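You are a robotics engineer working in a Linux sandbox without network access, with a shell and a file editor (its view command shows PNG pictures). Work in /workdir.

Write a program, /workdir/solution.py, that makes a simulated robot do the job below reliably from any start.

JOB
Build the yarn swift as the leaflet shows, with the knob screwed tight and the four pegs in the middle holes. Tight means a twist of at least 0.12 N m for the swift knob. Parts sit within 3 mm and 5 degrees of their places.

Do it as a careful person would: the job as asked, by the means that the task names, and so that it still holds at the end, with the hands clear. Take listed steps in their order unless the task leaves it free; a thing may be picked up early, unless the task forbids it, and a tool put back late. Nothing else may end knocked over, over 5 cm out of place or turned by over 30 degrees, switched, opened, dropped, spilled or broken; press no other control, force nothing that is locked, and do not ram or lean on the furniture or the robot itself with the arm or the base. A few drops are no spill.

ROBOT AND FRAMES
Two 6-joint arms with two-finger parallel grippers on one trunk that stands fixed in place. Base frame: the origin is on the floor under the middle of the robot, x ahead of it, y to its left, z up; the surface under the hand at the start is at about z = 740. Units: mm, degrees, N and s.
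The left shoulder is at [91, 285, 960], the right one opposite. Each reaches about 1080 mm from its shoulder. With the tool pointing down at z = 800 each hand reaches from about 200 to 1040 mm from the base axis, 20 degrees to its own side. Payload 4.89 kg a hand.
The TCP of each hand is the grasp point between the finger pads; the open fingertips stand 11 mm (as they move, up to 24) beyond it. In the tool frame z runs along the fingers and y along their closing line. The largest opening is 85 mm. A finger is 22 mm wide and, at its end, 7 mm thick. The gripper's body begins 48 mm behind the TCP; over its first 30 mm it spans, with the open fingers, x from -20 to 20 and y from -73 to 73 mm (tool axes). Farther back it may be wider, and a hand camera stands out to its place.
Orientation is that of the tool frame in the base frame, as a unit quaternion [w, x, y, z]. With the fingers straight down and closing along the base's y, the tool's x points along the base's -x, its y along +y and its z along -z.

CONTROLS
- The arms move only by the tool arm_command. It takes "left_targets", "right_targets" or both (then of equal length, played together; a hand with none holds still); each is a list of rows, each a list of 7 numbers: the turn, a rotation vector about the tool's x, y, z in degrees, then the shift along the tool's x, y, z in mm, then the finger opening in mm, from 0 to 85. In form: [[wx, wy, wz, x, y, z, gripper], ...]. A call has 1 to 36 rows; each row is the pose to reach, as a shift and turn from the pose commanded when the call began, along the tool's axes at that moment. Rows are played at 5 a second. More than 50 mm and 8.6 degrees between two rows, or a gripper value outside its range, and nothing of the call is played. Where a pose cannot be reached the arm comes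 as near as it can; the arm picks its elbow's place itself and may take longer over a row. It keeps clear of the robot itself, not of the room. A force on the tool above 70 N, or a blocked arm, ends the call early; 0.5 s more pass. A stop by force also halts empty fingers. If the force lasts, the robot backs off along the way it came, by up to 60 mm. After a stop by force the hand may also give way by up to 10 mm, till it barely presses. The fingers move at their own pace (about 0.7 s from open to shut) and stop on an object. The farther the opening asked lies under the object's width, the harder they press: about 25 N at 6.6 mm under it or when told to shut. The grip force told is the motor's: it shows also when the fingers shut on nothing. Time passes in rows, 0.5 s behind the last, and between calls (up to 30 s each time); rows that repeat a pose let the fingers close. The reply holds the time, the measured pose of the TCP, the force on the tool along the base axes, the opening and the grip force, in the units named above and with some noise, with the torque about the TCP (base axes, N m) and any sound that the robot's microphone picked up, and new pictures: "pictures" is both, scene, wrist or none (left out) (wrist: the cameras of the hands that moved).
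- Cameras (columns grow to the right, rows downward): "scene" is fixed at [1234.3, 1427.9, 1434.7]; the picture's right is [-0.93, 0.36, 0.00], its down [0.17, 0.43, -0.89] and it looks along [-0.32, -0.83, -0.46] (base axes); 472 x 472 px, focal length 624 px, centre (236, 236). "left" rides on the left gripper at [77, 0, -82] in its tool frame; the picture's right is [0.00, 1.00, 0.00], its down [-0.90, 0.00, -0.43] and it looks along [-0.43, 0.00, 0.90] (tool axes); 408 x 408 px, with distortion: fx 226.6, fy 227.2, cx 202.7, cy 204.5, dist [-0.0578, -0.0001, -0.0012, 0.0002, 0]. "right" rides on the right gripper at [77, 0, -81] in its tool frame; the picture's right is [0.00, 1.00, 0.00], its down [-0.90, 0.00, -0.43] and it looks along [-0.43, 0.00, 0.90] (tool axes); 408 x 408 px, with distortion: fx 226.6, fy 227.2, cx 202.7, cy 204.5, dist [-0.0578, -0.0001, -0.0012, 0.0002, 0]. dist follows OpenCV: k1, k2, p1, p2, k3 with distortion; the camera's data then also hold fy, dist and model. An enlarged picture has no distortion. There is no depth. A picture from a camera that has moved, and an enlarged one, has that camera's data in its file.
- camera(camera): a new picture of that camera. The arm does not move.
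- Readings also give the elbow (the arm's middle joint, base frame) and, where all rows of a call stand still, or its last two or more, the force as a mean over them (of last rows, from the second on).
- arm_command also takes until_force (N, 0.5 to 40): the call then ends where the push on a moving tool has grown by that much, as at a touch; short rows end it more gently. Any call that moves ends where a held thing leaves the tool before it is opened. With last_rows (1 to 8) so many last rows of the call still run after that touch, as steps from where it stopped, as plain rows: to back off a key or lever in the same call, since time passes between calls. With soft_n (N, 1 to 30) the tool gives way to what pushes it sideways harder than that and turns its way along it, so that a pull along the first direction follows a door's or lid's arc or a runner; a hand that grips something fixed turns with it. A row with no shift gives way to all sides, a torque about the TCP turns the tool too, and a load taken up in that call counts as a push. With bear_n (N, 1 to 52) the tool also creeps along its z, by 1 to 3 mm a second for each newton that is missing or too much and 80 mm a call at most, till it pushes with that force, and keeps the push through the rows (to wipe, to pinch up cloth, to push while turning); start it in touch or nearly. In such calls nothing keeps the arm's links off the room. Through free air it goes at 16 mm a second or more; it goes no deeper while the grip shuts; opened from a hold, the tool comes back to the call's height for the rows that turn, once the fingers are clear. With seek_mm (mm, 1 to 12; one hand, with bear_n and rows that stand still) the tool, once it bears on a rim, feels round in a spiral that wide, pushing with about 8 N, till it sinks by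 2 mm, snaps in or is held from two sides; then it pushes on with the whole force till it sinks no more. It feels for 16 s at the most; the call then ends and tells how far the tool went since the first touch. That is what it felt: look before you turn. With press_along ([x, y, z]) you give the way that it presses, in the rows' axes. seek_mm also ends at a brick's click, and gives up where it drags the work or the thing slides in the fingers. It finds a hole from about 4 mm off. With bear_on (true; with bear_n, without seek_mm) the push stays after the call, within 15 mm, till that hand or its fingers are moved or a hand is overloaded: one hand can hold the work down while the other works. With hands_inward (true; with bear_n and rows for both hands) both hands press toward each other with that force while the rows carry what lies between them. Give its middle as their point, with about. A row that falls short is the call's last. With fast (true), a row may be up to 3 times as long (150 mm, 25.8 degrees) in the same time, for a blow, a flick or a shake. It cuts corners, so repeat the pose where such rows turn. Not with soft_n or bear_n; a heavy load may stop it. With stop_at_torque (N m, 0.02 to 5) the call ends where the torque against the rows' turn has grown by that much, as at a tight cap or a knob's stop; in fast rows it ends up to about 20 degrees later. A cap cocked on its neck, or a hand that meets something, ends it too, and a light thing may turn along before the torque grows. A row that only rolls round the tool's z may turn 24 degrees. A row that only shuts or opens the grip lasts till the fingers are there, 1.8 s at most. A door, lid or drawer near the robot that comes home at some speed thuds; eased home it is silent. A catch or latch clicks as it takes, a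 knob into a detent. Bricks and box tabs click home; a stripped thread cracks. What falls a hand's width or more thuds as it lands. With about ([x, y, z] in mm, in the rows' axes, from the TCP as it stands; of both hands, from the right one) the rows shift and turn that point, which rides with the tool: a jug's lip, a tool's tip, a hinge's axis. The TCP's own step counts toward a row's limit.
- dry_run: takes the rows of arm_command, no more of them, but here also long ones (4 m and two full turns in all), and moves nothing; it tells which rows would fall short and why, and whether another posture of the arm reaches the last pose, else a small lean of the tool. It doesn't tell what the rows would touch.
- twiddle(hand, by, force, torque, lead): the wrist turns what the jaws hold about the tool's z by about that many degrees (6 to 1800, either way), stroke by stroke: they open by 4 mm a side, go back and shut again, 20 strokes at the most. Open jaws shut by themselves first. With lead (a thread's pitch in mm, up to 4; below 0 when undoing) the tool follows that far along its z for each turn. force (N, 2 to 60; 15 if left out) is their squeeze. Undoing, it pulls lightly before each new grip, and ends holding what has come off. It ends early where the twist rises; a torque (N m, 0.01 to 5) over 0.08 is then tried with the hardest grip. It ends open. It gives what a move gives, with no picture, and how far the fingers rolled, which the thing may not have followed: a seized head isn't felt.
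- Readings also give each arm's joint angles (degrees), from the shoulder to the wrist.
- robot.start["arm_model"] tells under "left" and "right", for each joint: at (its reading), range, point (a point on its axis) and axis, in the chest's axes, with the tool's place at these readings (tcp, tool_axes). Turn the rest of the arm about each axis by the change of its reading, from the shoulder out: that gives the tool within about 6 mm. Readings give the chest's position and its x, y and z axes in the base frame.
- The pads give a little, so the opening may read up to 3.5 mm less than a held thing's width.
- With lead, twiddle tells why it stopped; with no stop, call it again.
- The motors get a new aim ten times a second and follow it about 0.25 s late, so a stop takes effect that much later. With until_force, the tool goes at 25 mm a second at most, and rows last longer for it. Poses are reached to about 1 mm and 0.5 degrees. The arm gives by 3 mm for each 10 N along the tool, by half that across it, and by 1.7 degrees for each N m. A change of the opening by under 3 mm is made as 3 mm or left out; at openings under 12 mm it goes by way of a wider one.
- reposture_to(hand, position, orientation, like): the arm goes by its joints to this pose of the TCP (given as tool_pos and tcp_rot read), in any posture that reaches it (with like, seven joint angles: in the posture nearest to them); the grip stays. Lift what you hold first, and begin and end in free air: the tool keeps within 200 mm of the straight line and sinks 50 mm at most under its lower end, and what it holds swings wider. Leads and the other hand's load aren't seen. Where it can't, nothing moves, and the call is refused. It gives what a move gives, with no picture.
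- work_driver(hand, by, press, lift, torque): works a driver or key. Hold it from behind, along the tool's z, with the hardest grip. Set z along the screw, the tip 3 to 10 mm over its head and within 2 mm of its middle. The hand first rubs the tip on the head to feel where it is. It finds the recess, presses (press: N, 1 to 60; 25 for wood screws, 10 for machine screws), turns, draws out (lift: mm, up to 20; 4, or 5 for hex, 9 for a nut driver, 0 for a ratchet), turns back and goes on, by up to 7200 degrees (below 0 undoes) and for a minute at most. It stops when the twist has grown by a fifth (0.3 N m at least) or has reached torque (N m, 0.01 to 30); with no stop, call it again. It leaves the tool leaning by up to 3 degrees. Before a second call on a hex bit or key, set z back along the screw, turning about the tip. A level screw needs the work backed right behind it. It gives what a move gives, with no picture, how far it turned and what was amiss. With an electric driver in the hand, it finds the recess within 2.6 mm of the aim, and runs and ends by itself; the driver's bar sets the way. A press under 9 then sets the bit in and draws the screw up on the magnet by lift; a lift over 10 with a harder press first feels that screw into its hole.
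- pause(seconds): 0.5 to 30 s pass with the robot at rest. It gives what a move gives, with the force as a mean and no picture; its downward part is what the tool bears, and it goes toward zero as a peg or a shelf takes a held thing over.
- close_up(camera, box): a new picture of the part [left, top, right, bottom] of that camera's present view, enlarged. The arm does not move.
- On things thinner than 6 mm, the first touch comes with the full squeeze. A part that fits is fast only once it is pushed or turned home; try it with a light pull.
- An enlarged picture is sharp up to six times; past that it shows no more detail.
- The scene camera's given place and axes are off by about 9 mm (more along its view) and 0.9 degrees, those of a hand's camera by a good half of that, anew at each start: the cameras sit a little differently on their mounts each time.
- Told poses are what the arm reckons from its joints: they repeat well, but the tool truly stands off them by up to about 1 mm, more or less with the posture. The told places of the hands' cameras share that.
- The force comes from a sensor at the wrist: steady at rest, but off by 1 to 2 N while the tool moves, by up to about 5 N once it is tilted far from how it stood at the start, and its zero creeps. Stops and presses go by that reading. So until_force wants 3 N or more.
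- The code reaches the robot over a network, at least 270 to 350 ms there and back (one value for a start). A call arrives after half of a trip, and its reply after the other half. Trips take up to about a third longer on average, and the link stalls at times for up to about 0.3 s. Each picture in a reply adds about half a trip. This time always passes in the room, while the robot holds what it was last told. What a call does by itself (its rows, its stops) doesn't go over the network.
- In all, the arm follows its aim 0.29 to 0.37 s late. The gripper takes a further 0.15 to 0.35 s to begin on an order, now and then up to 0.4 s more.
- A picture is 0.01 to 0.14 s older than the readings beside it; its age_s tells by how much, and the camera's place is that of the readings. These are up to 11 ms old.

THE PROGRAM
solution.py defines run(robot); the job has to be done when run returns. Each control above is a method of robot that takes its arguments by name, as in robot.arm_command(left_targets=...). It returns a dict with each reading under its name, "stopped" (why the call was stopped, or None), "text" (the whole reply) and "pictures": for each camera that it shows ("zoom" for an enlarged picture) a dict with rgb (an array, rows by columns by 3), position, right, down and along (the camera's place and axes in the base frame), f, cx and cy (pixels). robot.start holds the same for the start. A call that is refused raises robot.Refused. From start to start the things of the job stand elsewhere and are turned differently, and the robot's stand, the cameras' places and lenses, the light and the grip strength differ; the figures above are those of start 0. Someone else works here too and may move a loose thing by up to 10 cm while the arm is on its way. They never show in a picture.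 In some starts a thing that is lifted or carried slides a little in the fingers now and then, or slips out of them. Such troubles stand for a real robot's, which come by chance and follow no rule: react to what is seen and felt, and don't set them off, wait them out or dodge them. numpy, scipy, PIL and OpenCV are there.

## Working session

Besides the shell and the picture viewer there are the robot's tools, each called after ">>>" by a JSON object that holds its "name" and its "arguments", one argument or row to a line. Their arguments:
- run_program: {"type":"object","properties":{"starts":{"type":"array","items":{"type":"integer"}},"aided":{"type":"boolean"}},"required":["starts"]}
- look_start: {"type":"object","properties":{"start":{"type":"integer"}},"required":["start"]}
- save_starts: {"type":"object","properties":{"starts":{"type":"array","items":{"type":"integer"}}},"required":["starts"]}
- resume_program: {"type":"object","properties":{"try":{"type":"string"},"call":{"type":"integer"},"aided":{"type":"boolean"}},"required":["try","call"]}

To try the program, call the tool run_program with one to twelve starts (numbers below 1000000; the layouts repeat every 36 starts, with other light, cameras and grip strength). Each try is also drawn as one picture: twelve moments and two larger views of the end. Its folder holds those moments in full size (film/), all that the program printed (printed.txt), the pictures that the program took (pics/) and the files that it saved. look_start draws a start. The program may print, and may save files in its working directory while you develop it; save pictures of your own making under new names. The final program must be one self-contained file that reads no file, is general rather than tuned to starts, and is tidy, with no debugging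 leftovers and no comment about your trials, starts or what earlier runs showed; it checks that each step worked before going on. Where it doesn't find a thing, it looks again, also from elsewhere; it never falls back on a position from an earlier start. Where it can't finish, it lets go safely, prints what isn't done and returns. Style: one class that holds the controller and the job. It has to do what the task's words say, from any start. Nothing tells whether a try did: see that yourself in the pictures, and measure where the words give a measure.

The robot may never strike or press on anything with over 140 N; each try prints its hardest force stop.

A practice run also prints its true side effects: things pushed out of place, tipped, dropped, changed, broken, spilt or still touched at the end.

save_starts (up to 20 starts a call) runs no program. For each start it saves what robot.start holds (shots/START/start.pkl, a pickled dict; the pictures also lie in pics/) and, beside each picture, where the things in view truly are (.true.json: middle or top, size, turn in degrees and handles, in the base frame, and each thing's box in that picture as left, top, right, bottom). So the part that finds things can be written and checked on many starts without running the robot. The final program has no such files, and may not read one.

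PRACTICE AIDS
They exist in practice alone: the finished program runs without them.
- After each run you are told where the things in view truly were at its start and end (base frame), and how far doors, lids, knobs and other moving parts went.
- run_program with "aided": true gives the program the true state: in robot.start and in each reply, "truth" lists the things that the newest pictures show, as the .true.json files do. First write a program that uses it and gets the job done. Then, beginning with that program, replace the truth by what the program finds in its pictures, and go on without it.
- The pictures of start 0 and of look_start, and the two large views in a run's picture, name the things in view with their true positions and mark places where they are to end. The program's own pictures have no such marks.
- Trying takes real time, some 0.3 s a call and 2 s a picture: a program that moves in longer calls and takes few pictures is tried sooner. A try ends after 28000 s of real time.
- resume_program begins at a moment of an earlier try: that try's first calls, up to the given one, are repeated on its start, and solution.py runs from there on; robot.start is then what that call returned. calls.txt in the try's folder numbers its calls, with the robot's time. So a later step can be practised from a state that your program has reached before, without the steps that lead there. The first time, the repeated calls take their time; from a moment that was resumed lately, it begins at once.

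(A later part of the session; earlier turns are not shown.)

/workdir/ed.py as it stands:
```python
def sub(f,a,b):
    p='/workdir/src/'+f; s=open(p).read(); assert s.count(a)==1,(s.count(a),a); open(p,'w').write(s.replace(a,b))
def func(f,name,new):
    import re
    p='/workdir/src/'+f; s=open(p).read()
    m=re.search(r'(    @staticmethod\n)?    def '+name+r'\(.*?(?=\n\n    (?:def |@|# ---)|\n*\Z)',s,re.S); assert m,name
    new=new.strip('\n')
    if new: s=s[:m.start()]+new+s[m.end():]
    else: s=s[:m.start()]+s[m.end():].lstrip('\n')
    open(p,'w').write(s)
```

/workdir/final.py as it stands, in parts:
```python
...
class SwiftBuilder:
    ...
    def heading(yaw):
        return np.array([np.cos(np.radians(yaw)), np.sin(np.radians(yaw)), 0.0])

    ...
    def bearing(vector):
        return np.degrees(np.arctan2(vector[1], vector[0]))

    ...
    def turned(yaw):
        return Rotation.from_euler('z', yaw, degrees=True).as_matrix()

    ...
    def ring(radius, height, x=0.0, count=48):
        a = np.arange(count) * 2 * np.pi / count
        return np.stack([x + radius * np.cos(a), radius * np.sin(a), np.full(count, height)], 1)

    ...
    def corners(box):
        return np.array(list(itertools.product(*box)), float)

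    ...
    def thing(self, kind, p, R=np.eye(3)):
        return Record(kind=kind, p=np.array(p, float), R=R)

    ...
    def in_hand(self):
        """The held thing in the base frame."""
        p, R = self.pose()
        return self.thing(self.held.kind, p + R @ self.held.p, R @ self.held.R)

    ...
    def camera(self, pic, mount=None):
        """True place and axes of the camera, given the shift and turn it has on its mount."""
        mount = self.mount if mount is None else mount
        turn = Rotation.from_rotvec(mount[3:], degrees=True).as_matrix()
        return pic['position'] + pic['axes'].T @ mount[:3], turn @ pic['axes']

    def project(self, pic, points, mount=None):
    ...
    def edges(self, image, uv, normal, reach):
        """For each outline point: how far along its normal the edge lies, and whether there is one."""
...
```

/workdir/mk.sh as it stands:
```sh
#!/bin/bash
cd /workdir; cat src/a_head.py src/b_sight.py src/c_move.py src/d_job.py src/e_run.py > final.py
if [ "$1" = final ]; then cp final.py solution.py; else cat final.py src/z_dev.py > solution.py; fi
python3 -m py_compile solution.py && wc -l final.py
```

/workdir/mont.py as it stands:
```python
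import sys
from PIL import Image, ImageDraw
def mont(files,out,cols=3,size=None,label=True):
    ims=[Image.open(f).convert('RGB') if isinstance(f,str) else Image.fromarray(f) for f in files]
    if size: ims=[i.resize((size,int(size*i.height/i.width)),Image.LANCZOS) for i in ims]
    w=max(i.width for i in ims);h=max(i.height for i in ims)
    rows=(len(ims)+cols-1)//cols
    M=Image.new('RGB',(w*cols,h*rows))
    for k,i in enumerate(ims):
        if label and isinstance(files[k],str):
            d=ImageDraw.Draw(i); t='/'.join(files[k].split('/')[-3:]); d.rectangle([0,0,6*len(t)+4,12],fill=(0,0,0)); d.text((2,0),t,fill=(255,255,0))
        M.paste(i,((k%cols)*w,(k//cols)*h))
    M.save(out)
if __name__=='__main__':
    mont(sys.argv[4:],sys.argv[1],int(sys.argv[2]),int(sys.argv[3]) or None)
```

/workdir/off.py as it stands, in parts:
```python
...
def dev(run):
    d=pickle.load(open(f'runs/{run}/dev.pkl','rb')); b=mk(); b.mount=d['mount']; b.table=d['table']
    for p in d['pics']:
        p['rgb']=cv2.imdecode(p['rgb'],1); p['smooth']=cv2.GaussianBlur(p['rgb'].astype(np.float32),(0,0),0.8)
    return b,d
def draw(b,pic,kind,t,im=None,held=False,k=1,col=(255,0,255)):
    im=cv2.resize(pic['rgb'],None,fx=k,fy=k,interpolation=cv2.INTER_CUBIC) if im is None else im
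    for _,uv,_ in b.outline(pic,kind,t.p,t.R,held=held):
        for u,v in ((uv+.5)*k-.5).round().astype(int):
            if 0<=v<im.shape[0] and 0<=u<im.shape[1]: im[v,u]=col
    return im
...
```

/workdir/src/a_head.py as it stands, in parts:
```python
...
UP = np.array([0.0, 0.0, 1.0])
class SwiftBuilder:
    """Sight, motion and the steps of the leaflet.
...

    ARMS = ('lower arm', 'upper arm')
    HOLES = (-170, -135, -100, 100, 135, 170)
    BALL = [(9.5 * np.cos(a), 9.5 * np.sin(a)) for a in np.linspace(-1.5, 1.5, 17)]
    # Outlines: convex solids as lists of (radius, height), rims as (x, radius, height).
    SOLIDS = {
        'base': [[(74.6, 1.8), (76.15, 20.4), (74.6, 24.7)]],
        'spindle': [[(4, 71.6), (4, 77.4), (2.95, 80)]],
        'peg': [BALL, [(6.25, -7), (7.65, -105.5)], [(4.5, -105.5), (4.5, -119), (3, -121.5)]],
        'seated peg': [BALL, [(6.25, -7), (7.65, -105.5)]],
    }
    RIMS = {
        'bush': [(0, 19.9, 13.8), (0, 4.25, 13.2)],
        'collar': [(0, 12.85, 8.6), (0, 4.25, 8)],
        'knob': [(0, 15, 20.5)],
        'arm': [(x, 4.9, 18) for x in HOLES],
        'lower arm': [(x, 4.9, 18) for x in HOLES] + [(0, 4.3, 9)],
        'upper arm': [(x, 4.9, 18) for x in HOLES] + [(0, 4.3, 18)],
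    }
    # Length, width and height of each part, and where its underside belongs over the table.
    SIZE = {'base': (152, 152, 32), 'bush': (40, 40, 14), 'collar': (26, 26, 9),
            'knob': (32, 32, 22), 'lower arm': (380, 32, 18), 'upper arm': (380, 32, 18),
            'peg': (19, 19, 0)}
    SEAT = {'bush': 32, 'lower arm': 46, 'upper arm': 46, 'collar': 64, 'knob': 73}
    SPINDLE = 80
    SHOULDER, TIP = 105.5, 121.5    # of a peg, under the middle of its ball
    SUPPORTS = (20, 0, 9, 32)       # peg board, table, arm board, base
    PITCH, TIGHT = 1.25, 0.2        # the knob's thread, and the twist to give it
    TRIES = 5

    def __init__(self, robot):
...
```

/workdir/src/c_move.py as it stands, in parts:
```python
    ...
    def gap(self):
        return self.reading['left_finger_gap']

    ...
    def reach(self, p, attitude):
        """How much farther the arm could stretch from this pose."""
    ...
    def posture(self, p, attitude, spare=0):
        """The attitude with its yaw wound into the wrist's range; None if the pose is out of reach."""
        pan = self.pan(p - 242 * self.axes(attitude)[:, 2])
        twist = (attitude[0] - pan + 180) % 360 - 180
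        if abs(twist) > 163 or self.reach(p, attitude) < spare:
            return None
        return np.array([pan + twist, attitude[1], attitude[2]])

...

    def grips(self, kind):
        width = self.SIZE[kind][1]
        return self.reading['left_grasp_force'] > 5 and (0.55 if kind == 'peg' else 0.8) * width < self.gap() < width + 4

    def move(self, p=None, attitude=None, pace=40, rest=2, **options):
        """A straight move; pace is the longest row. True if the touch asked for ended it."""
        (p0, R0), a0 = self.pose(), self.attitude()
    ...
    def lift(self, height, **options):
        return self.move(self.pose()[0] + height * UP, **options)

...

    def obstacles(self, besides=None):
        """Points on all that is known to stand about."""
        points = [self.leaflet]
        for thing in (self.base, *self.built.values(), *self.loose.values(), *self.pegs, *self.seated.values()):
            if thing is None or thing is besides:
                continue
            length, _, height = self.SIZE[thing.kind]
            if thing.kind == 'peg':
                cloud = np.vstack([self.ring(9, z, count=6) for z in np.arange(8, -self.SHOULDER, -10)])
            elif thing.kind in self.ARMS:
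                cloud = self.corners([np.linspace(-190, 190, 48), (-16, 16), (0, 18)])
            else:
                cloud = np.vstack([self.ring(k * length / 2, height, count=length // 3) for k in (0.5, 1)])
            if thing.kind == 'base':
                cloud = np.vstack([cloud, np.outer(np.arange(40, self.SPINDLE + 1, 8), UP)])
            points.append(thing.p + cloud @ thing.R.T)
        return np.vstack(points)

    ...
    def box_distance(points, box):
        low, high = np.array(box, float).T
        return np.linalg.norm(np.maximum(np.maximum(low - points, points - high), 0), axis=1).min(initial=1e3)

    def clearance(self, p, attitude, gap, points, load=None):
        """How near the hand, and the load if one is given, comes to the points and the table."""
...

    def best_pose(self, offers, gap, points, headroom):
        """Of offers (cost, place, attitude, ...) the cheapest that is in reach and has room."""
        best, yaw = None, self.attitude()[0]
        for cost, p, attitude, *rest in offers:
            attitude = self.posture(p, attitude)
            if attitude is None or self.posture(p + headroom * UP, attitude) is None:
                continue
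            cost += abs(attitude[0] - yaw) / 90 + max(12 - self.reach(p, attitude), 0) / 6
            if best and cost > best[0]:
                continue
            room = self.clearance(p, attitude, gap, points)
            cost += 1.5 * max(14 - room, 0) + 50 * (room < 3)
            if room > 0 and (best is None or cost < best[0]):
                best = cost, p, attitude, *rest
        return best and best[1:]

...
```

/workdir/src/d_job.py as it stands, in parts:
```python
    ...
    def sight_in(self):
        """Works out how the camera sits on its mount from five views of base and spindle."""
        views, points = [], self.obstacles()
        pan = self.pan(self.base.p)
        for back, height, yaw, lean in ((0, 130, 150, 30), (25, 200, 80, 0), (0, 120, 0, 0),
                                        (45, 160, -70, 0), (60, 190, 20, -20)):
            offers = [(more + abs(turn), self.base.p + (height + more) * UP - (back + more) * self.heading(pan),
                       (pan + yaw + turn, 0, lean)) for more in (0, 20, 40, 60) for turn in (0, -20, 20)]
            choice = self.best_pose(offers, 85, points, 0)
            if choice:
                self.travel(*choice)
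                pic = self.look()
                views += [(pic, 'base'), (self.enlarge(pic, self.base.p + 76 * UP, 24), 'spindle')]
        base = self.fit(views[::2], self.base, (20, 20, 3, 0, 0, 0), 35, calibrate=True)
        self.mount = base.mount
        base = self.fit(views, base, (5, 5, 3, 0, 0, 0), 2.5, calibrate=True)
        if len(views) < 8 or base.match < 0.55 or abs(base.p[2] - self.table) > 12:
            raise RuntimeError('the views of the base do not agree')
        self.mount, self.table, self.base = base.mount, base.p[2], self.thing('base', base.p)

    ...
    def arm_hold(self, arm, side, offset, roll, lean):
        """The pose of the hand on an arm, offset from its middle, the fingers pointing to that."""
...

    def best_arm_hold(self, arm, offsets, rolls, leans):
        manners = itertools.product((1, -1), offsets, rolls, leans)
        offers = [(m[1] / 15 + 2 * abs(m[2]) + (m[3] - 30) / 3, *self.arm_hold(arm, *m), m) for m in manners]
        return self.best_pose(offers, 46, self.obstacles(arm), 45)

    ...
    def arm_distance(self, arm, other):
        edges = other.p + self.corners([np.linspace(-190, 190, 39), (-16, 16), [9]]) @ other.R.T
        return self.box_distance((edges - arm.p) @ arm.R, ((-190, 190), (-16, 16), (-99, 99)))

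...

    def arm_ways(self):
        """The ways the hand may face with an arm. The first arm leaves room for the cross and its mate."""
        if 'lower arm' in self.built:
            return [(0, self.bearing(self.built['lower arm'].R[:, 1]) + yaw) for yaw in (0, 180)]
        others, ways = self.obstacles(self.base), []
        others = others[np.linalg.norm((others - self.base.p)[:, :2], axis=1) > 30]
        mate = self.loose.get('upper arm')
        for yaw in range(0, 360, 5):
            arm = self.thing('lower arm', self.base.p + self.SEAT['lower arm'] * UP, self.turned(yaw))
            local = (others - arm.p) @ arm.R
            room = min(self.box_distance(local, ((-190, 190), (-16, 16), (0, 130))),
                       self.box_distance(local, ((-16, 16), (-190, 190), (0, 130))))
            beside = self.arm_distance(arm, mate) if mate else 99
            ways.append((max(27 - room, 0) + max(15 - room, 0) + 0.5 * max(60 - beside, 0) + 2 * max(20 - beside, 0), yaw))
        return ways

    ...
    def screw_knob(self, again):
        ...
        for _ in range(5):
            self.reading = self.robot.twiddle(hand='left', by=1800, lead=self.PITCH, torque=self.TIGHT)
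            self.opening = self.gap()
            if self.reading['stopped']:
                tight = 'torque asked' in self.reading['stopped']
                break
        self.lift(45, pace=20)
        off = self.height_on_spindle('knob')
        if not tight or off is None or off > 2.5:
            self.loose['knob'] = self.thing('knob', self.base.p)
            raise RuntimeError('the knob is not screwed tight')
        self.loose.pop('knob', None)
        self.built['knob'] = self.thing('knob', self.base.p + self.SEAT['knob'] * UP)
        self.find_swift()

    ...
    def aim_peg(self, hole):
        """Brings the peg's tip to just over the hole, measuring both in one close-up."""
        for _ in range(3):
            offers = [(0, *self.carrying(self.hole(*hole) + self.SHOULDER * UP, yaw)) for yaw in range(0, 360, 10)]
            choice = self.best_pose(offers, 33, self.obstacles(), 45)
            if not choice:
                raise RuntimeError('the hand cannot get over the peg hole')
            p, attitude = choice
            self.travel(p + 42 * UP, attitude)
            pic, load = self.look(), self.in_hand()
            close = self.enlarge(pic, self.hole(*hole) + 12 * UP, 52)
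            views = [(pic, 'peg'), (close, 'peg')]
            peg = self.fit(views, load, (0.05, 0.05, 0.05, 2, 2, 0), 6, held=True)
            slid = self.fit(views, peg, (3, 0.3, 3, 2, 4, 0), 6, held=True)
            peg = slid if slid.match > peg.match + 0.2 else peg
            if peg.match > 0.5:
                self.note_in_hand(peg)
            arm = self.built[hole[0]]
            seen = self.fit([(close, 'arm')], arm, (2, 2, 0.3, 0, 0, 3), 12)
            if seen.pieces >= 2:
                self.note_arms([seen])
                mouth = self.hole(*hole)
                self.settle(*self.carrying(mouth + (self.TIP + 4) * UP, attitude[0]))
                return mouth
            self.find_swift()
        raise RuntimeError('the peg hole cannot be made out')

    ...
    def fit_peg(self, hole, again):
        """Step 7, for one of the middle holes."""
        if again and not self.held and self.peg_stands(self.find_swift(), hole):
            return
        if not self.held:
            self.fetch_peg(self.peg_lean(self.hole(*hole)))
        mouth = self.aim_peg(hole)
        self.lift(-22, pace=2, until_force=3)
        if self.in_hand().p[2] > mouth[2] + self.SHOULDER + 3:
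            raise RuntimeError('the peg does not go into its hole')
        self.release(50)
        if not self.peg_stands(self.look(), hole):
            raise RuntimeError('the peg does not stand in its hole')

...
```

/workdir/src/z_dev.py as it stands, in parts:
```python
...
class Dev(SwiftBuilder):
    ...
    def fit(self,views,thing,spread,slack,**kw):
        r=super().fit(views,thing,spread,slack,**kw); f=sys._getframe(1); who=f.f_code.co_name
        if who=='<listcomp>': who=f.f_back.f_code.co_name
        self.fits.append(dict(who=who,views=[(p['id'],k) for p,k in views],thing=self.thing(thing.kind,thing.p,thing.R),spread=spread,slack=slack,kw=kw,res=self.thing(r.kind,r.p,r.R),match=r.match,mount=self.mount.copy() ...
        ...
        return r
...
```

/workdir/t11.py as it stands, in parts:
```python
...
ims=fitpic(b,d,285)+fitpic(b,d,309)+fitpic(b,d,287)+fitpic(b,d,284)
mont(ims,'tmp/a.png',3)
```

View /workdir/runs/021_start5/film.png

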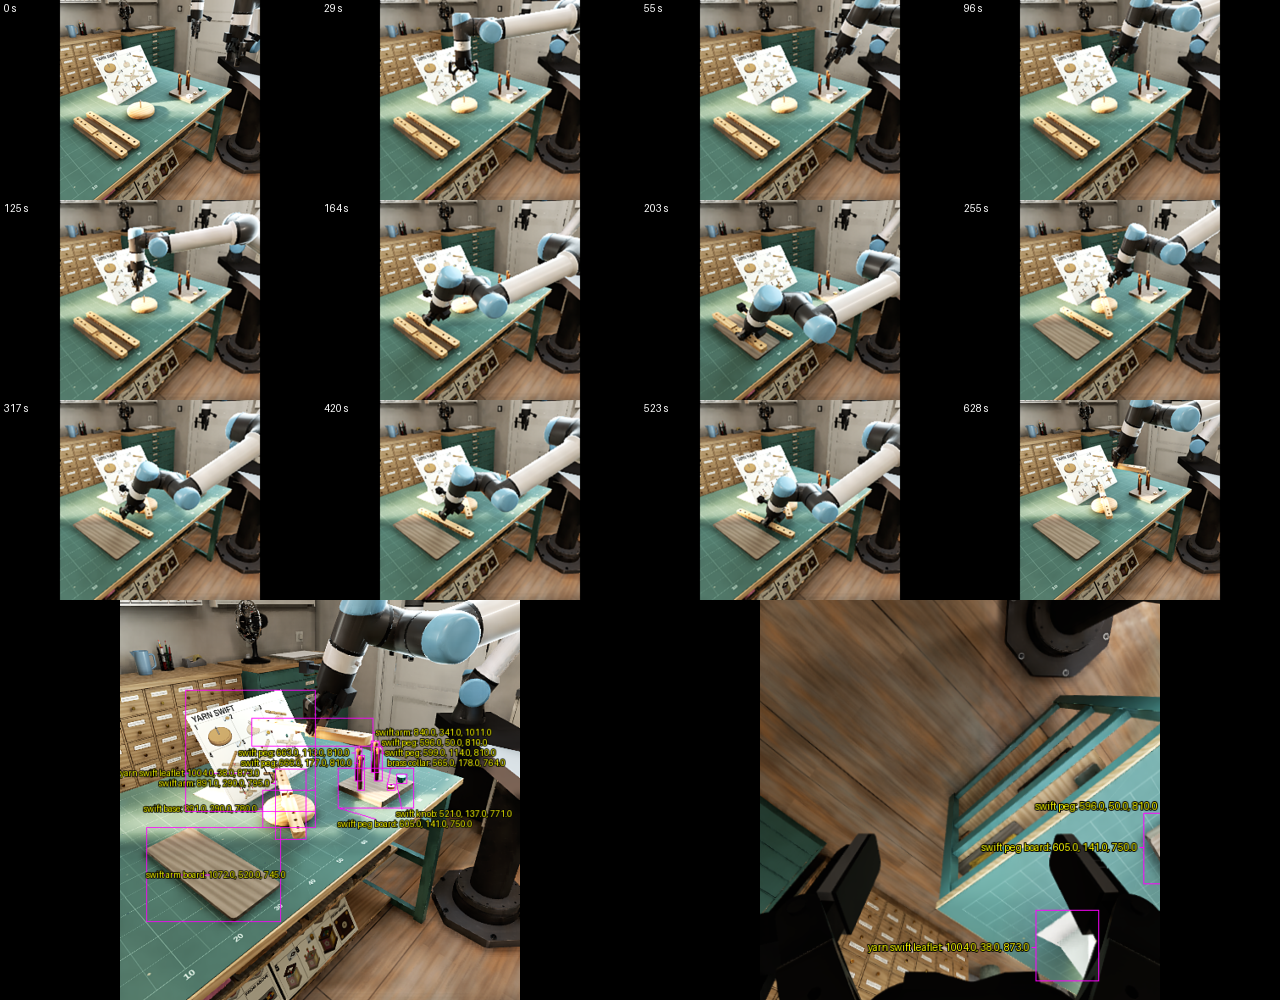

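```bash
cd /workdir; grep -h 'sight_in \[' runs/021_start{0,1,2,3,4}/dev.txt | cut -c1-150; grep -h -B7 -A9 'not go into its hole' runs/021_start{2,3}/dev.txt | sed -e 's/  */ /g' -e 's/F \[[^]]*\]//' | cut -c1-160; grep -h -B6 -A12 'no longer' runs/021_start3/dev.txt | sed -e 's/  */ /g' -e 's/F \[[^]]*\]//' | cut -c1-160
```

```text
  43.3 fit#59 sight_in [(3, 'base'), (5, 'base')] m0.86 n5 [832.3 268.6 741. ] d [12.5  3.8  1. ] [0. 0. 0.]
  43.3 fit#60 sight_in [(3, 'base'), (4, 'spindle')] m0.71 n10 [832.3 268.6 740.8] d [-0.   0.1 -0.2] [0. 0. 0.]
  44.9 fit#63 sight_in [(3, 'base'), (5, 'base')] m0.11 n0 [865.  297.2 735.8] d [ 2.4 35.9 -4.2] [0. 0. 0.]
  44.9 fit#64 sight_in [(3, 'base'), (4, 'spindle')] m0.00 n0 [865.1 298.5 737.9] d [0.1 1.3 2.1] [0. 0. 0.]
  88.0 fit#130 sight_in [(16, 'base'), (18, 'base')] m0.96 n5 [864.4 317.1 741.1] d [ 5.  -1.6  1.1] [0. 0. 0.]
  88.0 fit#131 sight_in [(16, 'base'), (17, 'spindle')] m0.83 n10 [864.6 317.1 740.6] d [ 0.2  0.  -0.5] [0. 0. 0.]
  45.8 fit#65 sight_in [(3, 'base'), (5, 'base')] m0.85 n5 [869.  371.8 741. ] d [-0.5  9.4  1. ] [0. 0. 0.]
  45.8 fit#66 sight_in [(3, 'base'), (4, 'spindle')] m0.74 n10 [868.8 371.9 740.7] d [-0.2  0.1 -0.4] [0. 0. 0.]
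  43.3 fit#65 sight_in [(3, 'base'), (5, 'base')] m0.20 n1 [840.5 232.9 738.2] d [-5.3  2.8 -1.8] [0. 0. 0.]
  43.3 fit#66 sight_in [(3, 'base'), (4, 'spindle')] m0.00 n2 [839.1 230.6 745.2] d [-1.3 -2.2  7. ] [0. 0. 0.]
  85.9 fit#132 sight_in [(16, 'base'), (18, 'base')] m0.32 n0 [839.7 232.  739.5] d [-6.1  1.9 -0.5] [0. 0. 0.]
  85.9 fit#133 sight_in [(16, 'base'), (17, 'spindle')] m0.88 n10 [840.5 233.7 739.8] d [0.8 1.7 0.3] [0. 0. 0.]
  45.4 fit#58 sight_in [(3, 'base'), (5, 'base')] m0.96 n5 [833.3 256.6 740.4] d [-0.2  5.4  0.4] [0. 0. 0.]
  45.4 fit#59 sight_in [(3, 'base'), (4, 'spindle')] m0.82 n10 [833.3 256.5 740. ] d [ 0.1 -0.1 -0.4] [0. 0. 0.]
 616.8 cmd travel<aim_peg<fit_peg [921.0, 247.4, 957.6] [80. 0. -8.] g 18.0  load [921.2 248.4 952.1] 
 616.8 fit#254 aim_peg [(74, 'peg'), (75, 'peg')] m0.56 n2 [921.1 248.4 952.1] d [ 0. -0. -0.] [-0.2 -0.2 -0. ]
 616.8 fit#255 aim_peg [(74, 'peg'), (75, 'peg')] m0.82 n2 [920.3 242.5 955.8] d [5.9 0.1 3.6] [0. 2.1 0. ]
 616.8 fit#256 aim_peg [(75, 'arm')] m0.77 n2 [868.5 371.9 786.7] d [0.6 0.3 0. ] [0. 0. 0.1]
 620.0 cmd settle<aim_peg<fit_peg [923.3, 252.6, 932.0] [80. -0. -6.] g 18.0  load [922.6 247.7 930.3] 
 621.7 cmd settle<aim_peg<fit_peg [922.8, 253.4, 931.9] [80. -0. -6.] g 18.0  load [922.1 248.5 930.2] 
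 624.9 cmd fit_peg<st<attempt [922.9, 252.9, 915.4] [80. -0. -6.] g 18.0  {'until_force': 3} TOUCH load [922.2 248. 913.7] 
 624.9 !!!!! RuntimeError('the peg does not go into its hole')
 628.8 cmd draw_back<attempt<attempt [923.0, 253.0, 955.4] [80. -0. -6.] g 18.0  {'until_force': 10} load [922.3 248.1 953.7] 
 630.4 cmd travel<aim_peg<fit_peg [923.1, 252.8, 954.5] [80. 0. -6.] g 18.0  load [922.4 247.9 952.8] 
 630.4 fit#257 aim_peg [(76, 'peg'), (77, 'peg')] m0.77 n2 [922.4 247.9 952.8] d [ 0. 0. -0.] [ 0.4 -0.6 0. ]
 630.4 fit#258 aim_peg [(76, 'peg'), (77, 'peg')] m0.79 n2 [922.7 247.8 952.7] d [ 0.1 0.3 -0.1] [-0.2 0.1 -0. ]
 630.4 fit#259 aim_peg [(77, 'arm')] m0.76 n2 [868.6 371.9 786.7] d [-0. -0. 0.] [0. 0. 0.3]
 633.5 cmd settle<aim_peg<fit_peg [923.6, 253.5, 931.4] [80. 0. -7.] g 18.0  load [922.9 248.6 929.6] 
 635.2 cmd settle<aim_peg<fit_peg [923.6, 253.5, 931.3] [80. 0. -7.] g 18.0  load [922.9 248.6 929.5] 
 638.7 cmd fit_peg<st<attempt [923.5, 252.8, 914.8] [80. 0. -7.] g 18.0  {'until_force': 3} TOUCH load [922.8 247.9 913. ] 
 640.7 cmd set_fingers<release<fit_peg [923.9, 253.8, 915.0] [80. 0. -7.] g 33.2  
--
 719.5 cmd travel<aim_peg<fit_peg [744.4, 318.1, 959.2] [111. -0. -0.] g 18.0  load [744.4 318.3 953.4] 
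 719.5 fit#283 aim_peg [(90, 'peg'), (91, 'peg')] m0.80 n2 [744.4 318.2 953.4] d [ 0. -0. -0.] [ 0.5 -0.1 0. ]
 719.5 fit#284 aim_peg [(90, 'peg'), (91, 'peg')] m0.61 n2 [746.2 314.4 956.8] d [4.3 0.4 3.3] [0. 1.5 0. ]
 719.5 fit#285 aim_peg [(91, 'arm')] m0.80 n3 [869.1 371.6 786.6] d [ 0.1 -0.8 -0. ] [ 0. 0. -0.3]
 722.6 cmd settle<aim_peg<fit_peg [745.4, 317.8, 935.9] [110. 1. -0.] g 18.0  load [745.2 317.9 930.1] 
 724.3 cmd settle<aim_peg<fit_peg [746.3, 317.6, 935.5] [110. 1. -1.] g 18.0  load [746.1 317.7 929.7] 
 727.0 cmd fit_peg<st<attempt [746.0, 317.2, 925.0] [110. 1. -1.] g 18.0  {'until_force': 3} TOUCH load [745.8 317.3 919.2] 
 727.0 !!!!! RuntimeError('the peg does not go into its hole')
 730.2 cmd draw_back<attempt<attempt [746.1, 317.2, 956.3] [110. 1. -1.] g 18.0  {'until_force': 10} load [745.9 317.3 950.5] 
 731.9 cmd travel<aim_peg<fit_peg [745.8, 317.3, 957.9] [110. 1. -1.] g 18.0  load [745.6 317.4 952.1] 
 731.9 fit#286 aim_peg [(92, 'peg'), (93, 'peg')] m0.71 n2 [745.7 317.4 952.1] d [ 0. 0. -0.] [ 0.4 -0.5 -0. ]
 731.9 fit#287 aim_peg [(92, 'peg'), (93, 'peg')] m0.64 n2 [747.4 314.4 954.1] d [3.5 0.6 2. ] [-0.3 1.4 -0. ]
 731.9 fit#288 aim_peg [(93, 'arm')] m0.81 n3 [869.5 371.5 786.7] d [ 0.1 -0.2 -0. ] [ 0. 0. -0.3]
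 735.0 cmd settle<aim_peg<fit_peg [745.8, 318.5, 935.9] [110. 1. -0.] g 18.0  load [745.6 318.6 930.1] 
 736.7 cmd settle<aim_peg<fit_peg [745.9, 318.3, 935.9] [110. 1. -1.] g 18.0  load [745.7 318.5 930.1] 
 740.8 cmd fit_peg<st<attempt [746.0, 317.7, 914.2] [110. 1. -1.] g 18.0  {'until_force': 3} load [745.8 317.8 908.4] 
 743.0 cmd set_fingers<release<fit_peg [746.0, 317.7, 914.3] [110. 1. -1.] g 33.2  
--
 725.6 cmd travel<aim_peg<fit_peg [870.5, 102.3, 956.3] [130. -0. -0.] g 18.1  load [870.7 102. 950. ] 
 725.6 fit#389 aim_peg [(108, 'peg'), (109, 'peg')] m0.60 n2 [870.7 102. 950.1] d [ 0. -0. 0.] [-0. -0.1 0. ]
 725.6 fit#390 aim_peg [(108, 'peg'), (109, 'peg')] m0.93 n2 [873.3 98.1 954. ] d [ 4.7 -0.5 3.9] [0.3 1.7 0. ]
 725.6 fit#391 aim_peg [(109, 'arm')] m0.70 n2 [841.9 234.1 785.9] d [0.6 0.4 0.1] [0. 0. 0.3]
 728.6 cmd settle<aim_peg<fit_peg [868.9, 106.6, 932.5] [130. -0. 1.] g 18.1  load [871.8 102.4 930.3] 
 730.1 cmd settle<aim_peg<fit_peg [869.7, 107.5, 931.4] [130. -0. 1.] g 18.1  load [872.6 103.3 929.2] 
 732.1 cmd fit_peg<st<attempt [869.6, 107.4, 927.2] [130. -0. 1.] g 18.1  {'until_force': 3} TOUCH load [872.5 103.2 925. ] 
 732.1 !!!!! RuntimeError('the peg does not go into its hole')
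 735.0 cmd draw_back<attempt<attempt [869.8, 107.5, 954.2] [130. 0. 1.] g 18.1  {'until_force': 10} load [872.6 103.2 952. ] 
 735.0 fit#392 aim_peg [(110, 'peg'), (111, 'peg')] m0.93 n2 [872.6 103.2 952. ] d [-0. -0. 0.] [-0. 0.2 -0. ]
 735.0 fit#393 aim_peg [(110, 'peg'), (111, 'peg')] m0.90 n2 [872.7 102.9 952.4] d [ 0.3 -0.1 0.4] [0.1 0.1 0. ]
 735.0 fit#394 aim_peg [(111, 'arm')] m0.69 n2 [841.7 234.6 785.9] d [-0.3 -0.5 0.1] [ 0. 0. -0.]
 737.9 cmd settle<aim_peg<fit_peg [868.6, 107.4, 931.7] [130. -0. 1.] g 18.1  load [871.5 103.1 929.5] 
 739.4 cmd settle<aim_peg<fit_peg [869.6, 108.0, 931.7] [130. -0. 1.] g 18.1  load [872.5 103.7 929.5] 
 742.7 cmd fit_peg<st<attempt [869.5, 107.6, 914.3] [130. -0. 1.] g 18.1  {'until_force': 3} TOUCH load [872.4 103.3 912.1] 
 744.6 cmd set_fingers<release<fit_peg [869.5, 107.6, 914.4] [130. -0. 1.] g 33.6  
 746.8 cmd release<fit_peg<st [869.7, 107.7, 964.4] [130. -0. 1.] g 33.6  
 381.5 ===== collar on the spindle
 385.1 cmd travel<look_down<overviews [517.6, 222.5, 962.6] [119. -0. 25.] g 85.3  
 385.1 fit#283 find_disc [(68, 'collar')] m1.00 n1 [567.3 133.8 756.1] d [0.1 0.2 0.7] [0. 0. 0.]
 389.6 cmd set_fingers<fetch_disc<fit_disc [517.7, 222.6, 962.6] [119. -0. 25.] g 42.0  
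 393.1 cmd travel<fetch_disc<fit_disc [567.1, 134.6, 829.9] [70. -0. -0.] g 42.0  
 393.1 fit#300 fetch_disc [(70, 'collar')] m0.00 n0 [566.9 134.5 759.8] d [0. 0. 0.] [0. 0. 0.]
 393.1 !!!!! RuntimeError('the collar is no longer where it was')
 397.8 cmd draw_back<attempt<attempt [566.7, 134.7, 869.3] [70. -0. -0.] g 42.0  {'until_force': 10} 
 401.5 cmd travel<look_down<overviews [779.8, 304.0, 922.6] [131. 0. 25.] g 42.0  
 403.6 cmd set_fingers<look_down<overviews [779.8, 304.0, 922.7] [131. 0. 25.] g 85.3  
 407.1 cmd travel<go_over_spindle<fit_disc [840.9, 233.9, 879.4] [110. 0. -0.] g 85.3  
 407.1 fit#303 check_spindle [(72, 'arm')] m1.00 n4 [840.9 233.3 785.5] d [ 0.9 0. -0.3] [ 0. 0. -0.1]
 407.1 fit#304 check_spindle [(72, 'arm')] m1.00 n4 [841. 233.5 785.3] d [-0.2 -0.2 -0.5] [ 0. 0. -0.]
 407.1 fit#305 check_spindle [(73, 'spindle')] m0.99 n1 [840.5 233.3 739.8] d [-0.4 0.1 0. ] [0. 0. 0.]
 407.1 fit#306 height_on_spindle [(75, 'collar')] m0.23 n0 [840.5 233.4 809.3] d [-0. 0. 5.5] [0. 0. 0.]
 412.5 cmd travel<look_down<overviews [517.9, 223.6, 962.9] [119. -0. 25.] g 85.3  
 412.5 fit#311 find_disc [(77, 'collar')] m0.89 n1 [628.4 108.8 759.9] d [-0.5 0.8 2.5] [0. 0. 0.]
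 417.3 cmd set_fingers<fetch_disc<fit_disc [518.3, 223.6, 963.0] [119. -0. 25.] g 42.4  
 419.3 cmd travel<fetch_disc<fit_disc [621.6, 116.5, 922.5] [130. 0. 30.] g 42.4  
```

```bash
cd /workdir; cat > t12.py <<'EOF'
from off import *
rows=[];ims=[]
for run in ['021_start0','021_start1','021_start2','021_start3','021_start4']:
    b,d=dev(run)
    for i,f in enumerate(d['fits']):
        if f['who']=='aim_peg' and f['spread'][0]==0.05:
            t=f['res']; b.mount=f['mount']; r=[]
            for pid,zs in ((f['views'][0][0],(0,-15,-25,-35,-50)),(f['views'][1][0],(-45,-60,-75,-90,-100))):
              pic=d['pics'][pid]; eye=b.camera(pic)[0]
              for z in zs:
                rad=9.5 if z==0 else np.interp(-z,[7,105.5],[6.25,7.65]); o=[]
                for sg in(1,-1):
                    c=t.p+t.R[:,2]*(z+np.linspace(-2,2,5)*(z!=0))[:,None]; side=np.cross(t.R[:,2],c[2]-eye); side/=np.linalg.norm(side)
                    uv=b.project(pic,c+sg*rad*side); uv2=b.project(pic,c+sg*(rad+1)*side); n=uv2-uv; sc=np.linalg.norm(n,axis=1); n/=sc[:,None]
                    off,ok=b.edges(pic['smooth'],uv,n,max(2,sc[0]*1.2))
                    o.append(np.median(off[ok])/sc[0] if ok.any() else np.nan)
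                r.append(np.mean(o))
            rows.append(r)
            if len(ims)<6 and f['match']<0.65:
                ims+=[cv2.resize(draw(b,d['pics'][f['views'][0][0]],'peg',t,held=True,k=3)[480:930,420:820],(408,459)),draw(b,d['pics'][f['views'][1][0]],'peg',t,held=True)]
print(np.nanmedian(rows,0).round(2),np.nanstd(rows,0).round(2))
mont(ims,'tmp/a.png',3)
EOF
python3 t12.py
```

```text
[-0.16  0.03 -0.01  0.    0.03  0.28  0.28  0.27  0.29  0.32] [0.53 0.14 0.29 0.26 0.31 0.12 0.12 0.09 0.13 0.1 ]
```

View /workdir/tmp/a.png

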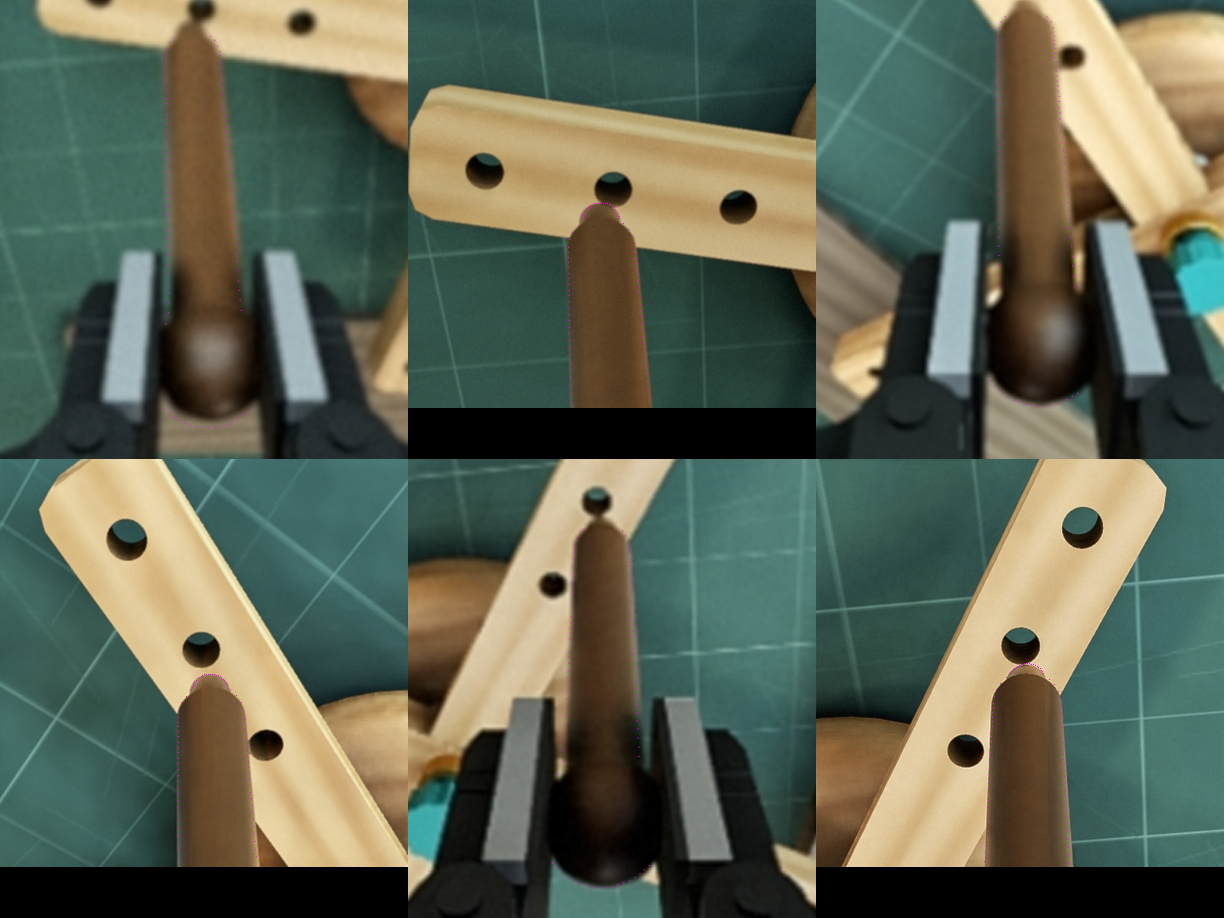

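```bash
cd /workdir; cat > t13.py <<'EOF'
from off import *
b,d=dev('021_start3')
print(d['mount'].round(2))
f=d['fits'][65]; views=[(d['pics'][p],k) for p,k in f['views']]; b.mount=np.zeros(6)
r=b.fit(views,f['thing'],f['spread'],f['slack'],calibrate=True); print(r.mount.round(2),r.p,r.match)
ims=[]
for pic,k in views:
    b.mount=np.zeros(6); im=draw(b,pic,k,f['thing'],col=(0,255,255)); b.mount=r.mount; ims.append(draw(b,pic,k,r,im))
mont(ims,'tmp/a.png',3)
EOF
python3 t13.py
```

```text
[-0.86 -2.43  8.86  0.43 -0.2  -0.07]
[  6.33 -10.04   1.02   1.46   1.34  -0.54] [840.46017214 232.87495868 738.17778214] 0.20192307692307693
```

View /workdir/tmp/a.png

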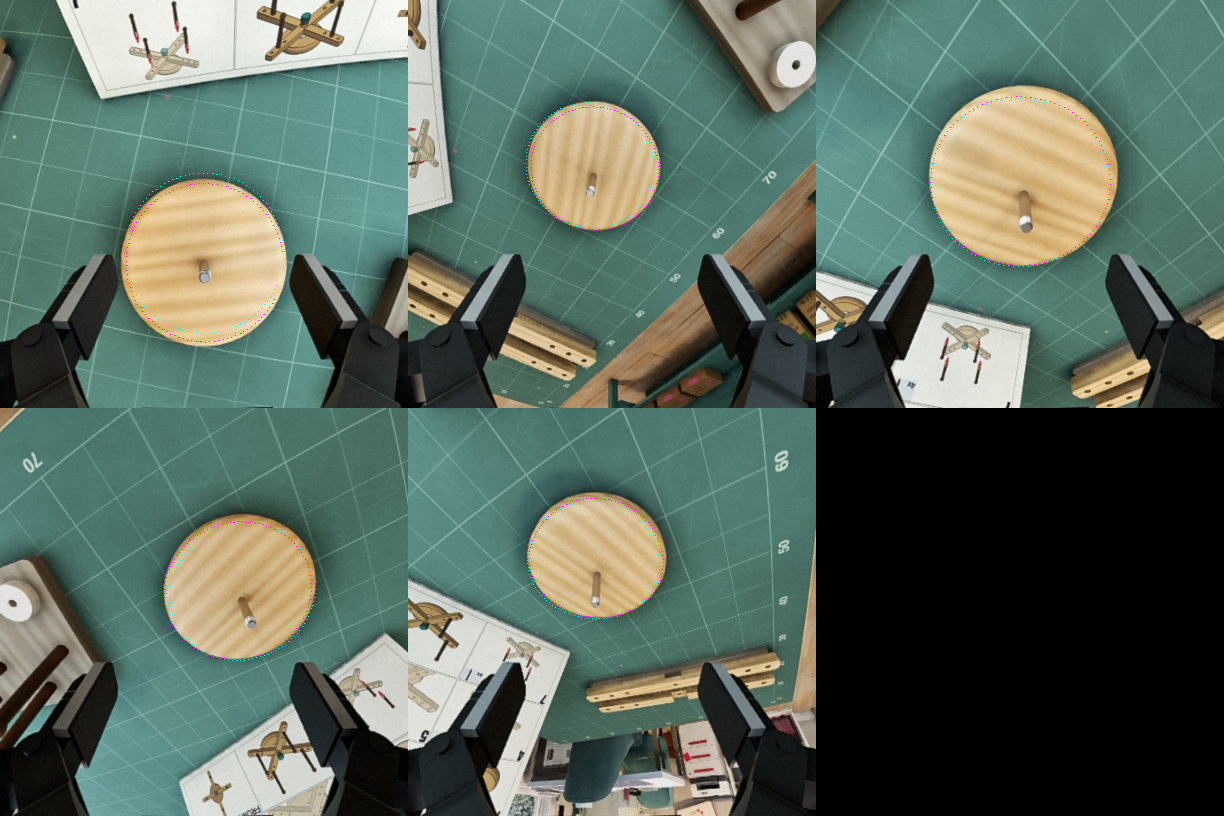

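```bash
cd /workdir; python3 - <<'EOF'
from ed import *
sub('a_head.py',"""'peg': [BALL, [(6.25, -7), (7.65, -105.5)], [(4.5, -105.5), (4.5, -119), (3, -121.5)]],
        'seated peg': [BALL, [(6.25, -7), (7.65, -105.5)]],""","""'peg': [BALL, [(6.5, -7), (7.9, -105.5)], [(4.5, -105.5), (4.5, -119), (3, -121.5)]],
        'seated peg': [BALL, [(6.5, -7), (7.9, -105.5)]],""")
sub('a_head.py',"""            'peg': (19, 19, 0)}""","""            'peg': (19, 19, 0), 'spindle': (8, 8, 80)}""")
sub('d_job.py',"""            views = [(pic, 'peg'), (close, 'peg')]
            peg = self.fit(views, load, (0.05, 0.05, 0.05, 2, 2, 0), 6, held=True)
            slid = self.fit(views, peg, (3, 0.3, 3, 2, 4, 0), 6, held=True)
            peg = slid if slid.match > peg.match + 0.2 else peg
""","""            peg = self.fit([(pic, 'peg'), (close, 'peg')], load, (0, 0, 2, 2, 3, 0), 8, held=True)
""")
sub('d_job.py',"""        self.lift(-22, pace=2, until_force=3)
        if self.in_hand().p[2] > mouth[2] + self.SHOULDER + 3:""","""        self.lift(-22, pace=2, until_force=4)
        if self.in_hand().p[2] > mouth[2] + self.TIP - 6:""")
sub('d_job.py',"""        base = self.fit(views[::2], self.base, (20, 20, 3, 0, 0, 0), 35, calibrate=True)
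        self.mount = base.mount
""","""        guesses = []
        for depth in (-12, -6, 0, 6, 12):
            self.mount = np.array([0, 0, depth, 0, 0, 0.0])
            guesses.append(self.fit(views[::2], self.base, (20, 20, 3, 0, 0, 0), 35, calibrate=True))
        base = max(guesses, key=lambda guess: guess.match)
        self.mount = base.mount
""")
sub('d_job.py',"if not tight or off is None or off > 2.5:","if not tight or off is None or off > 4.5:")
func('c_move.py','grips','''
    def grips(self, kind):
        width = self.SIZE[kind][1]
        least = (0.8 if width > 20 else 0.55) * width
        return self.reading['left_grasp_force'] > 5 and least < self.gap() < width + 4
''')
func('c_move.py','obstacles','''
    def cloud(self, thing):
        """Points on a thing's surface."""
        length, _, height = self.SIZE[thing.kind]
        if thing.kind == 'peg':
            points = np.vstack([self.ring(9, z, count=6) for z in np.arange(8, -self.SHOULDER, -10)])
        elif thing.kind in self.ARMS:
            points = self.corners([np.linspace(-190, 190, 48), (-16, 16), (0, 18)])
        else:
            points = np.vstack([self.ring(k * length / 2, height, count=length // 3) for k in (0.5, 1)])
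        if thing.kind == 'base':
            points = np.vstack([points, np.outer(np.arange(40, self.SPINDLE + 1, 8), UP)])
        return thing.p + points @ thing.R.T

    def obstacles(self, *besides):
        """Points on all that is known to stand about."""
        things = (self.base, *self.built.values(), *self.loose.values(), *self.pegs, *self.seated.values())
        clouds = [self.cloud(thing) for thing in things if thing and not any(thing is other for other in besides)]
        return np.vstack([self.leaflet, *clouds])
''')
func('c_move.py','best_pose','''
    def awkwardness(self, p, attitude, gap, points, headroom):
        """What speaks against a pose: little reach to spare, little room. Infinite if it cannot be done."""
        if self.posture(p, attitude) is None or self.reach(p + headroom * UP, attitude) < 0:
            return np.inf
        room = self.clearance(p, attitude, gap, points)
        if room <= 0:
            return np.inf
        return max(12 - self.reach(p, attitude), 0) / 6 + 1.5 * max(14 - room, 0) + 50 * (room < 3)

    def best_pose(self, offers, gap, points, headroom):
        """Of offers (cost, place, attitude, ...) the cheapest that is in reach and has room, or None."""
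        best, least, yaw = None, np.inf, self.attitude()[0]
        for cost, p, attitude, *rest in offers:
            attitude = self.posture(p, attitude) if cost < least else None
            if attitude is not None:
                cost += abs(attitude[0] - yaw) / 90 + self.awkwardness(p, attitude, gap, points, headroom)
                if cost < least:
                    best, least = (p, attitude, *rest), cost
        return best
''')
func('d_job.py','arm_ways','''
    def cross_costs(self, centre, yaws):
        """For each yaw of the hand: how awkward it is to lay the first arm so, and the second across it."""
        mate = self.loose.get('upper arm')
        points = self.obstacles(self.base, mate, self.loose.get('lower arm'), *self.built.values())
        pickup = mate and self.best_arm_hold(mate, [34], [0], (30, 35), points)
        laying, costs = {}, []
        for yaw in {(yaw + turn) % 360 for yaw in yaws for turn in (0, 90, 270)}:
            arm = self.thing('lower arm', centre + self.SEAT['lower arm'] * UP, self.turned(yaw))
            laying[yaw] = self.awkwardness(*self.arm_hold(arm, -1, 34, 0, 33), 46, points, 80)
        for yaw in yaws:
            arm = self.thing('lower arm', centre + self.SEAT['lower arm'] * UP, self.turned(yaw))
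            local = (points - arm.p) @ arm.R
            room = min(self.box_distance(local, ((-190, 190), (-16, 16), (-30, 130))),
                       self.box_distance(local, ((-16, 16), (-190, 190), (-30, 130))))
            cost = max(30 - room, 0) + 3 * max(12 - room, 0) + min(laying[(yaw + turn) % 360] for turn in (90, 270))
            if mate:
                cost += 2 * max(25 - self.arm_distance(arm, mate), 0)
            if pickup:
                cost += 2 * max(22 - self.clearance(*pickup[:2], 46, self.cloud(arm), table=False), 0)
            costs.append((laying[yaw % 360], cost))
        return np.array(costs)

    def arm_ways(self):
        """The ways the hand may face with an arm. The first arm leaves room for the cross and its mate."""
        if 'lower arm' in self.built:
            return [(0, self.bearing(self.built['lower arm'].R[:, 1]) + yaw) for yaw in (0, 180)]
        yaws = range(0, 360, 5)
        return list(zip(self.cross_costs(self.base.p, yaws).sum(1), yaws))
''')
sub('d_job.py',"def best_arm_hold(self, arm, offsets, rolls, leans):","def best_arm_hold(self, arm, offsets, rolls, leans, points=None):")
sub('d_job.py',"return self.best_pose(offers, 46, self.obstacles(arm), 45)","return self.best_pose(offers, 46, self.obstacles(arm) if points is None else points, 45)")
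sub('d_job.py',"self.cloud(arm), table=False), 0)","self.cloud(arm)), 0)")
EOF
./mk.sh; cat > t14.py <<'EOF'
from off import *
for s in range(20):
    T=things(s); B=np.array([t for t in T if t['name']=='swift base'][0]['centre'][:2]); a=[t for t in T if t['name']=='swift arm' and t['tilt']==180][0]
    n=SwiftBuilder.heading(a['yaw']+90)[:2]; L=[t for t in T if 'leaflet' in t['name']]; AB=[t for t in T if 'arm board' in t['name']]; PB=[t for t in T if 'peg board' in t['name']]
    print(s,B,int(np.linalg.norm(B-[60,420])),'arm',int(n@(a['centre'][:2]-B)),int(SwiftBuilder.heading(a['yaw'])[:2]@(a['centre'][:2]-B)),[(l['centre'],l['size'],l['yaw'],l['tilt']) for l in L],[l['size'] for l in AB+PB] if s<3 else '')
EOF
python3 t14.py
```

```text
1387 final.py
0 [832. 268.] 786 arm 298 -87 [] [[190.0, 180.0, 20.0]]
1 [869. 260.] 824 arm 260 -5 [] [[190.0, 180.0, 20.0]]
2 [868. 371.] 809 arm 189 -67 [] [[190.0, 180.0, 20.0]]
3 [840. 234.] 801 arm 302 -37 [] 
4 [833. 256.] 790 arm 323 56 [] 
5 [909. 347.] 852 arm 203 1 [] 
6 [899. 272.] 851 arm 201 -72 [([991.0, -7.0, 873.0], [420.0, 193.0, 265.0], -133.0, 0)] 
7 [830. 288.] 781 arm 237 -31 [] 
8 [821. 339.] 765 arm 270 -92 [] 
9 [814. 444.] 754 arm 193 -36 [] 
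10 [809. 308.] 757 arm 263 -102 [] 
11 [867. 250.] 824 arm 279 -37 [] 
12 [821. 422.] 761 arm 212 -7 [] 
13 [817. 294.] 767 arm 266 -57 [] 
14 [824. 282.] 776 arm 254 62 [] 
15 [877. 302.] 825 arm 250 -21 [] 
16 [864. 282.] 815 arm 267 -47 [] 
17 [835. 410.] 775 arm 223 -70 [] 
18 [847. 239.] 807 arm 287 36 [] 
19 [884. 261.] 839 arm 225 -84 [] 
```

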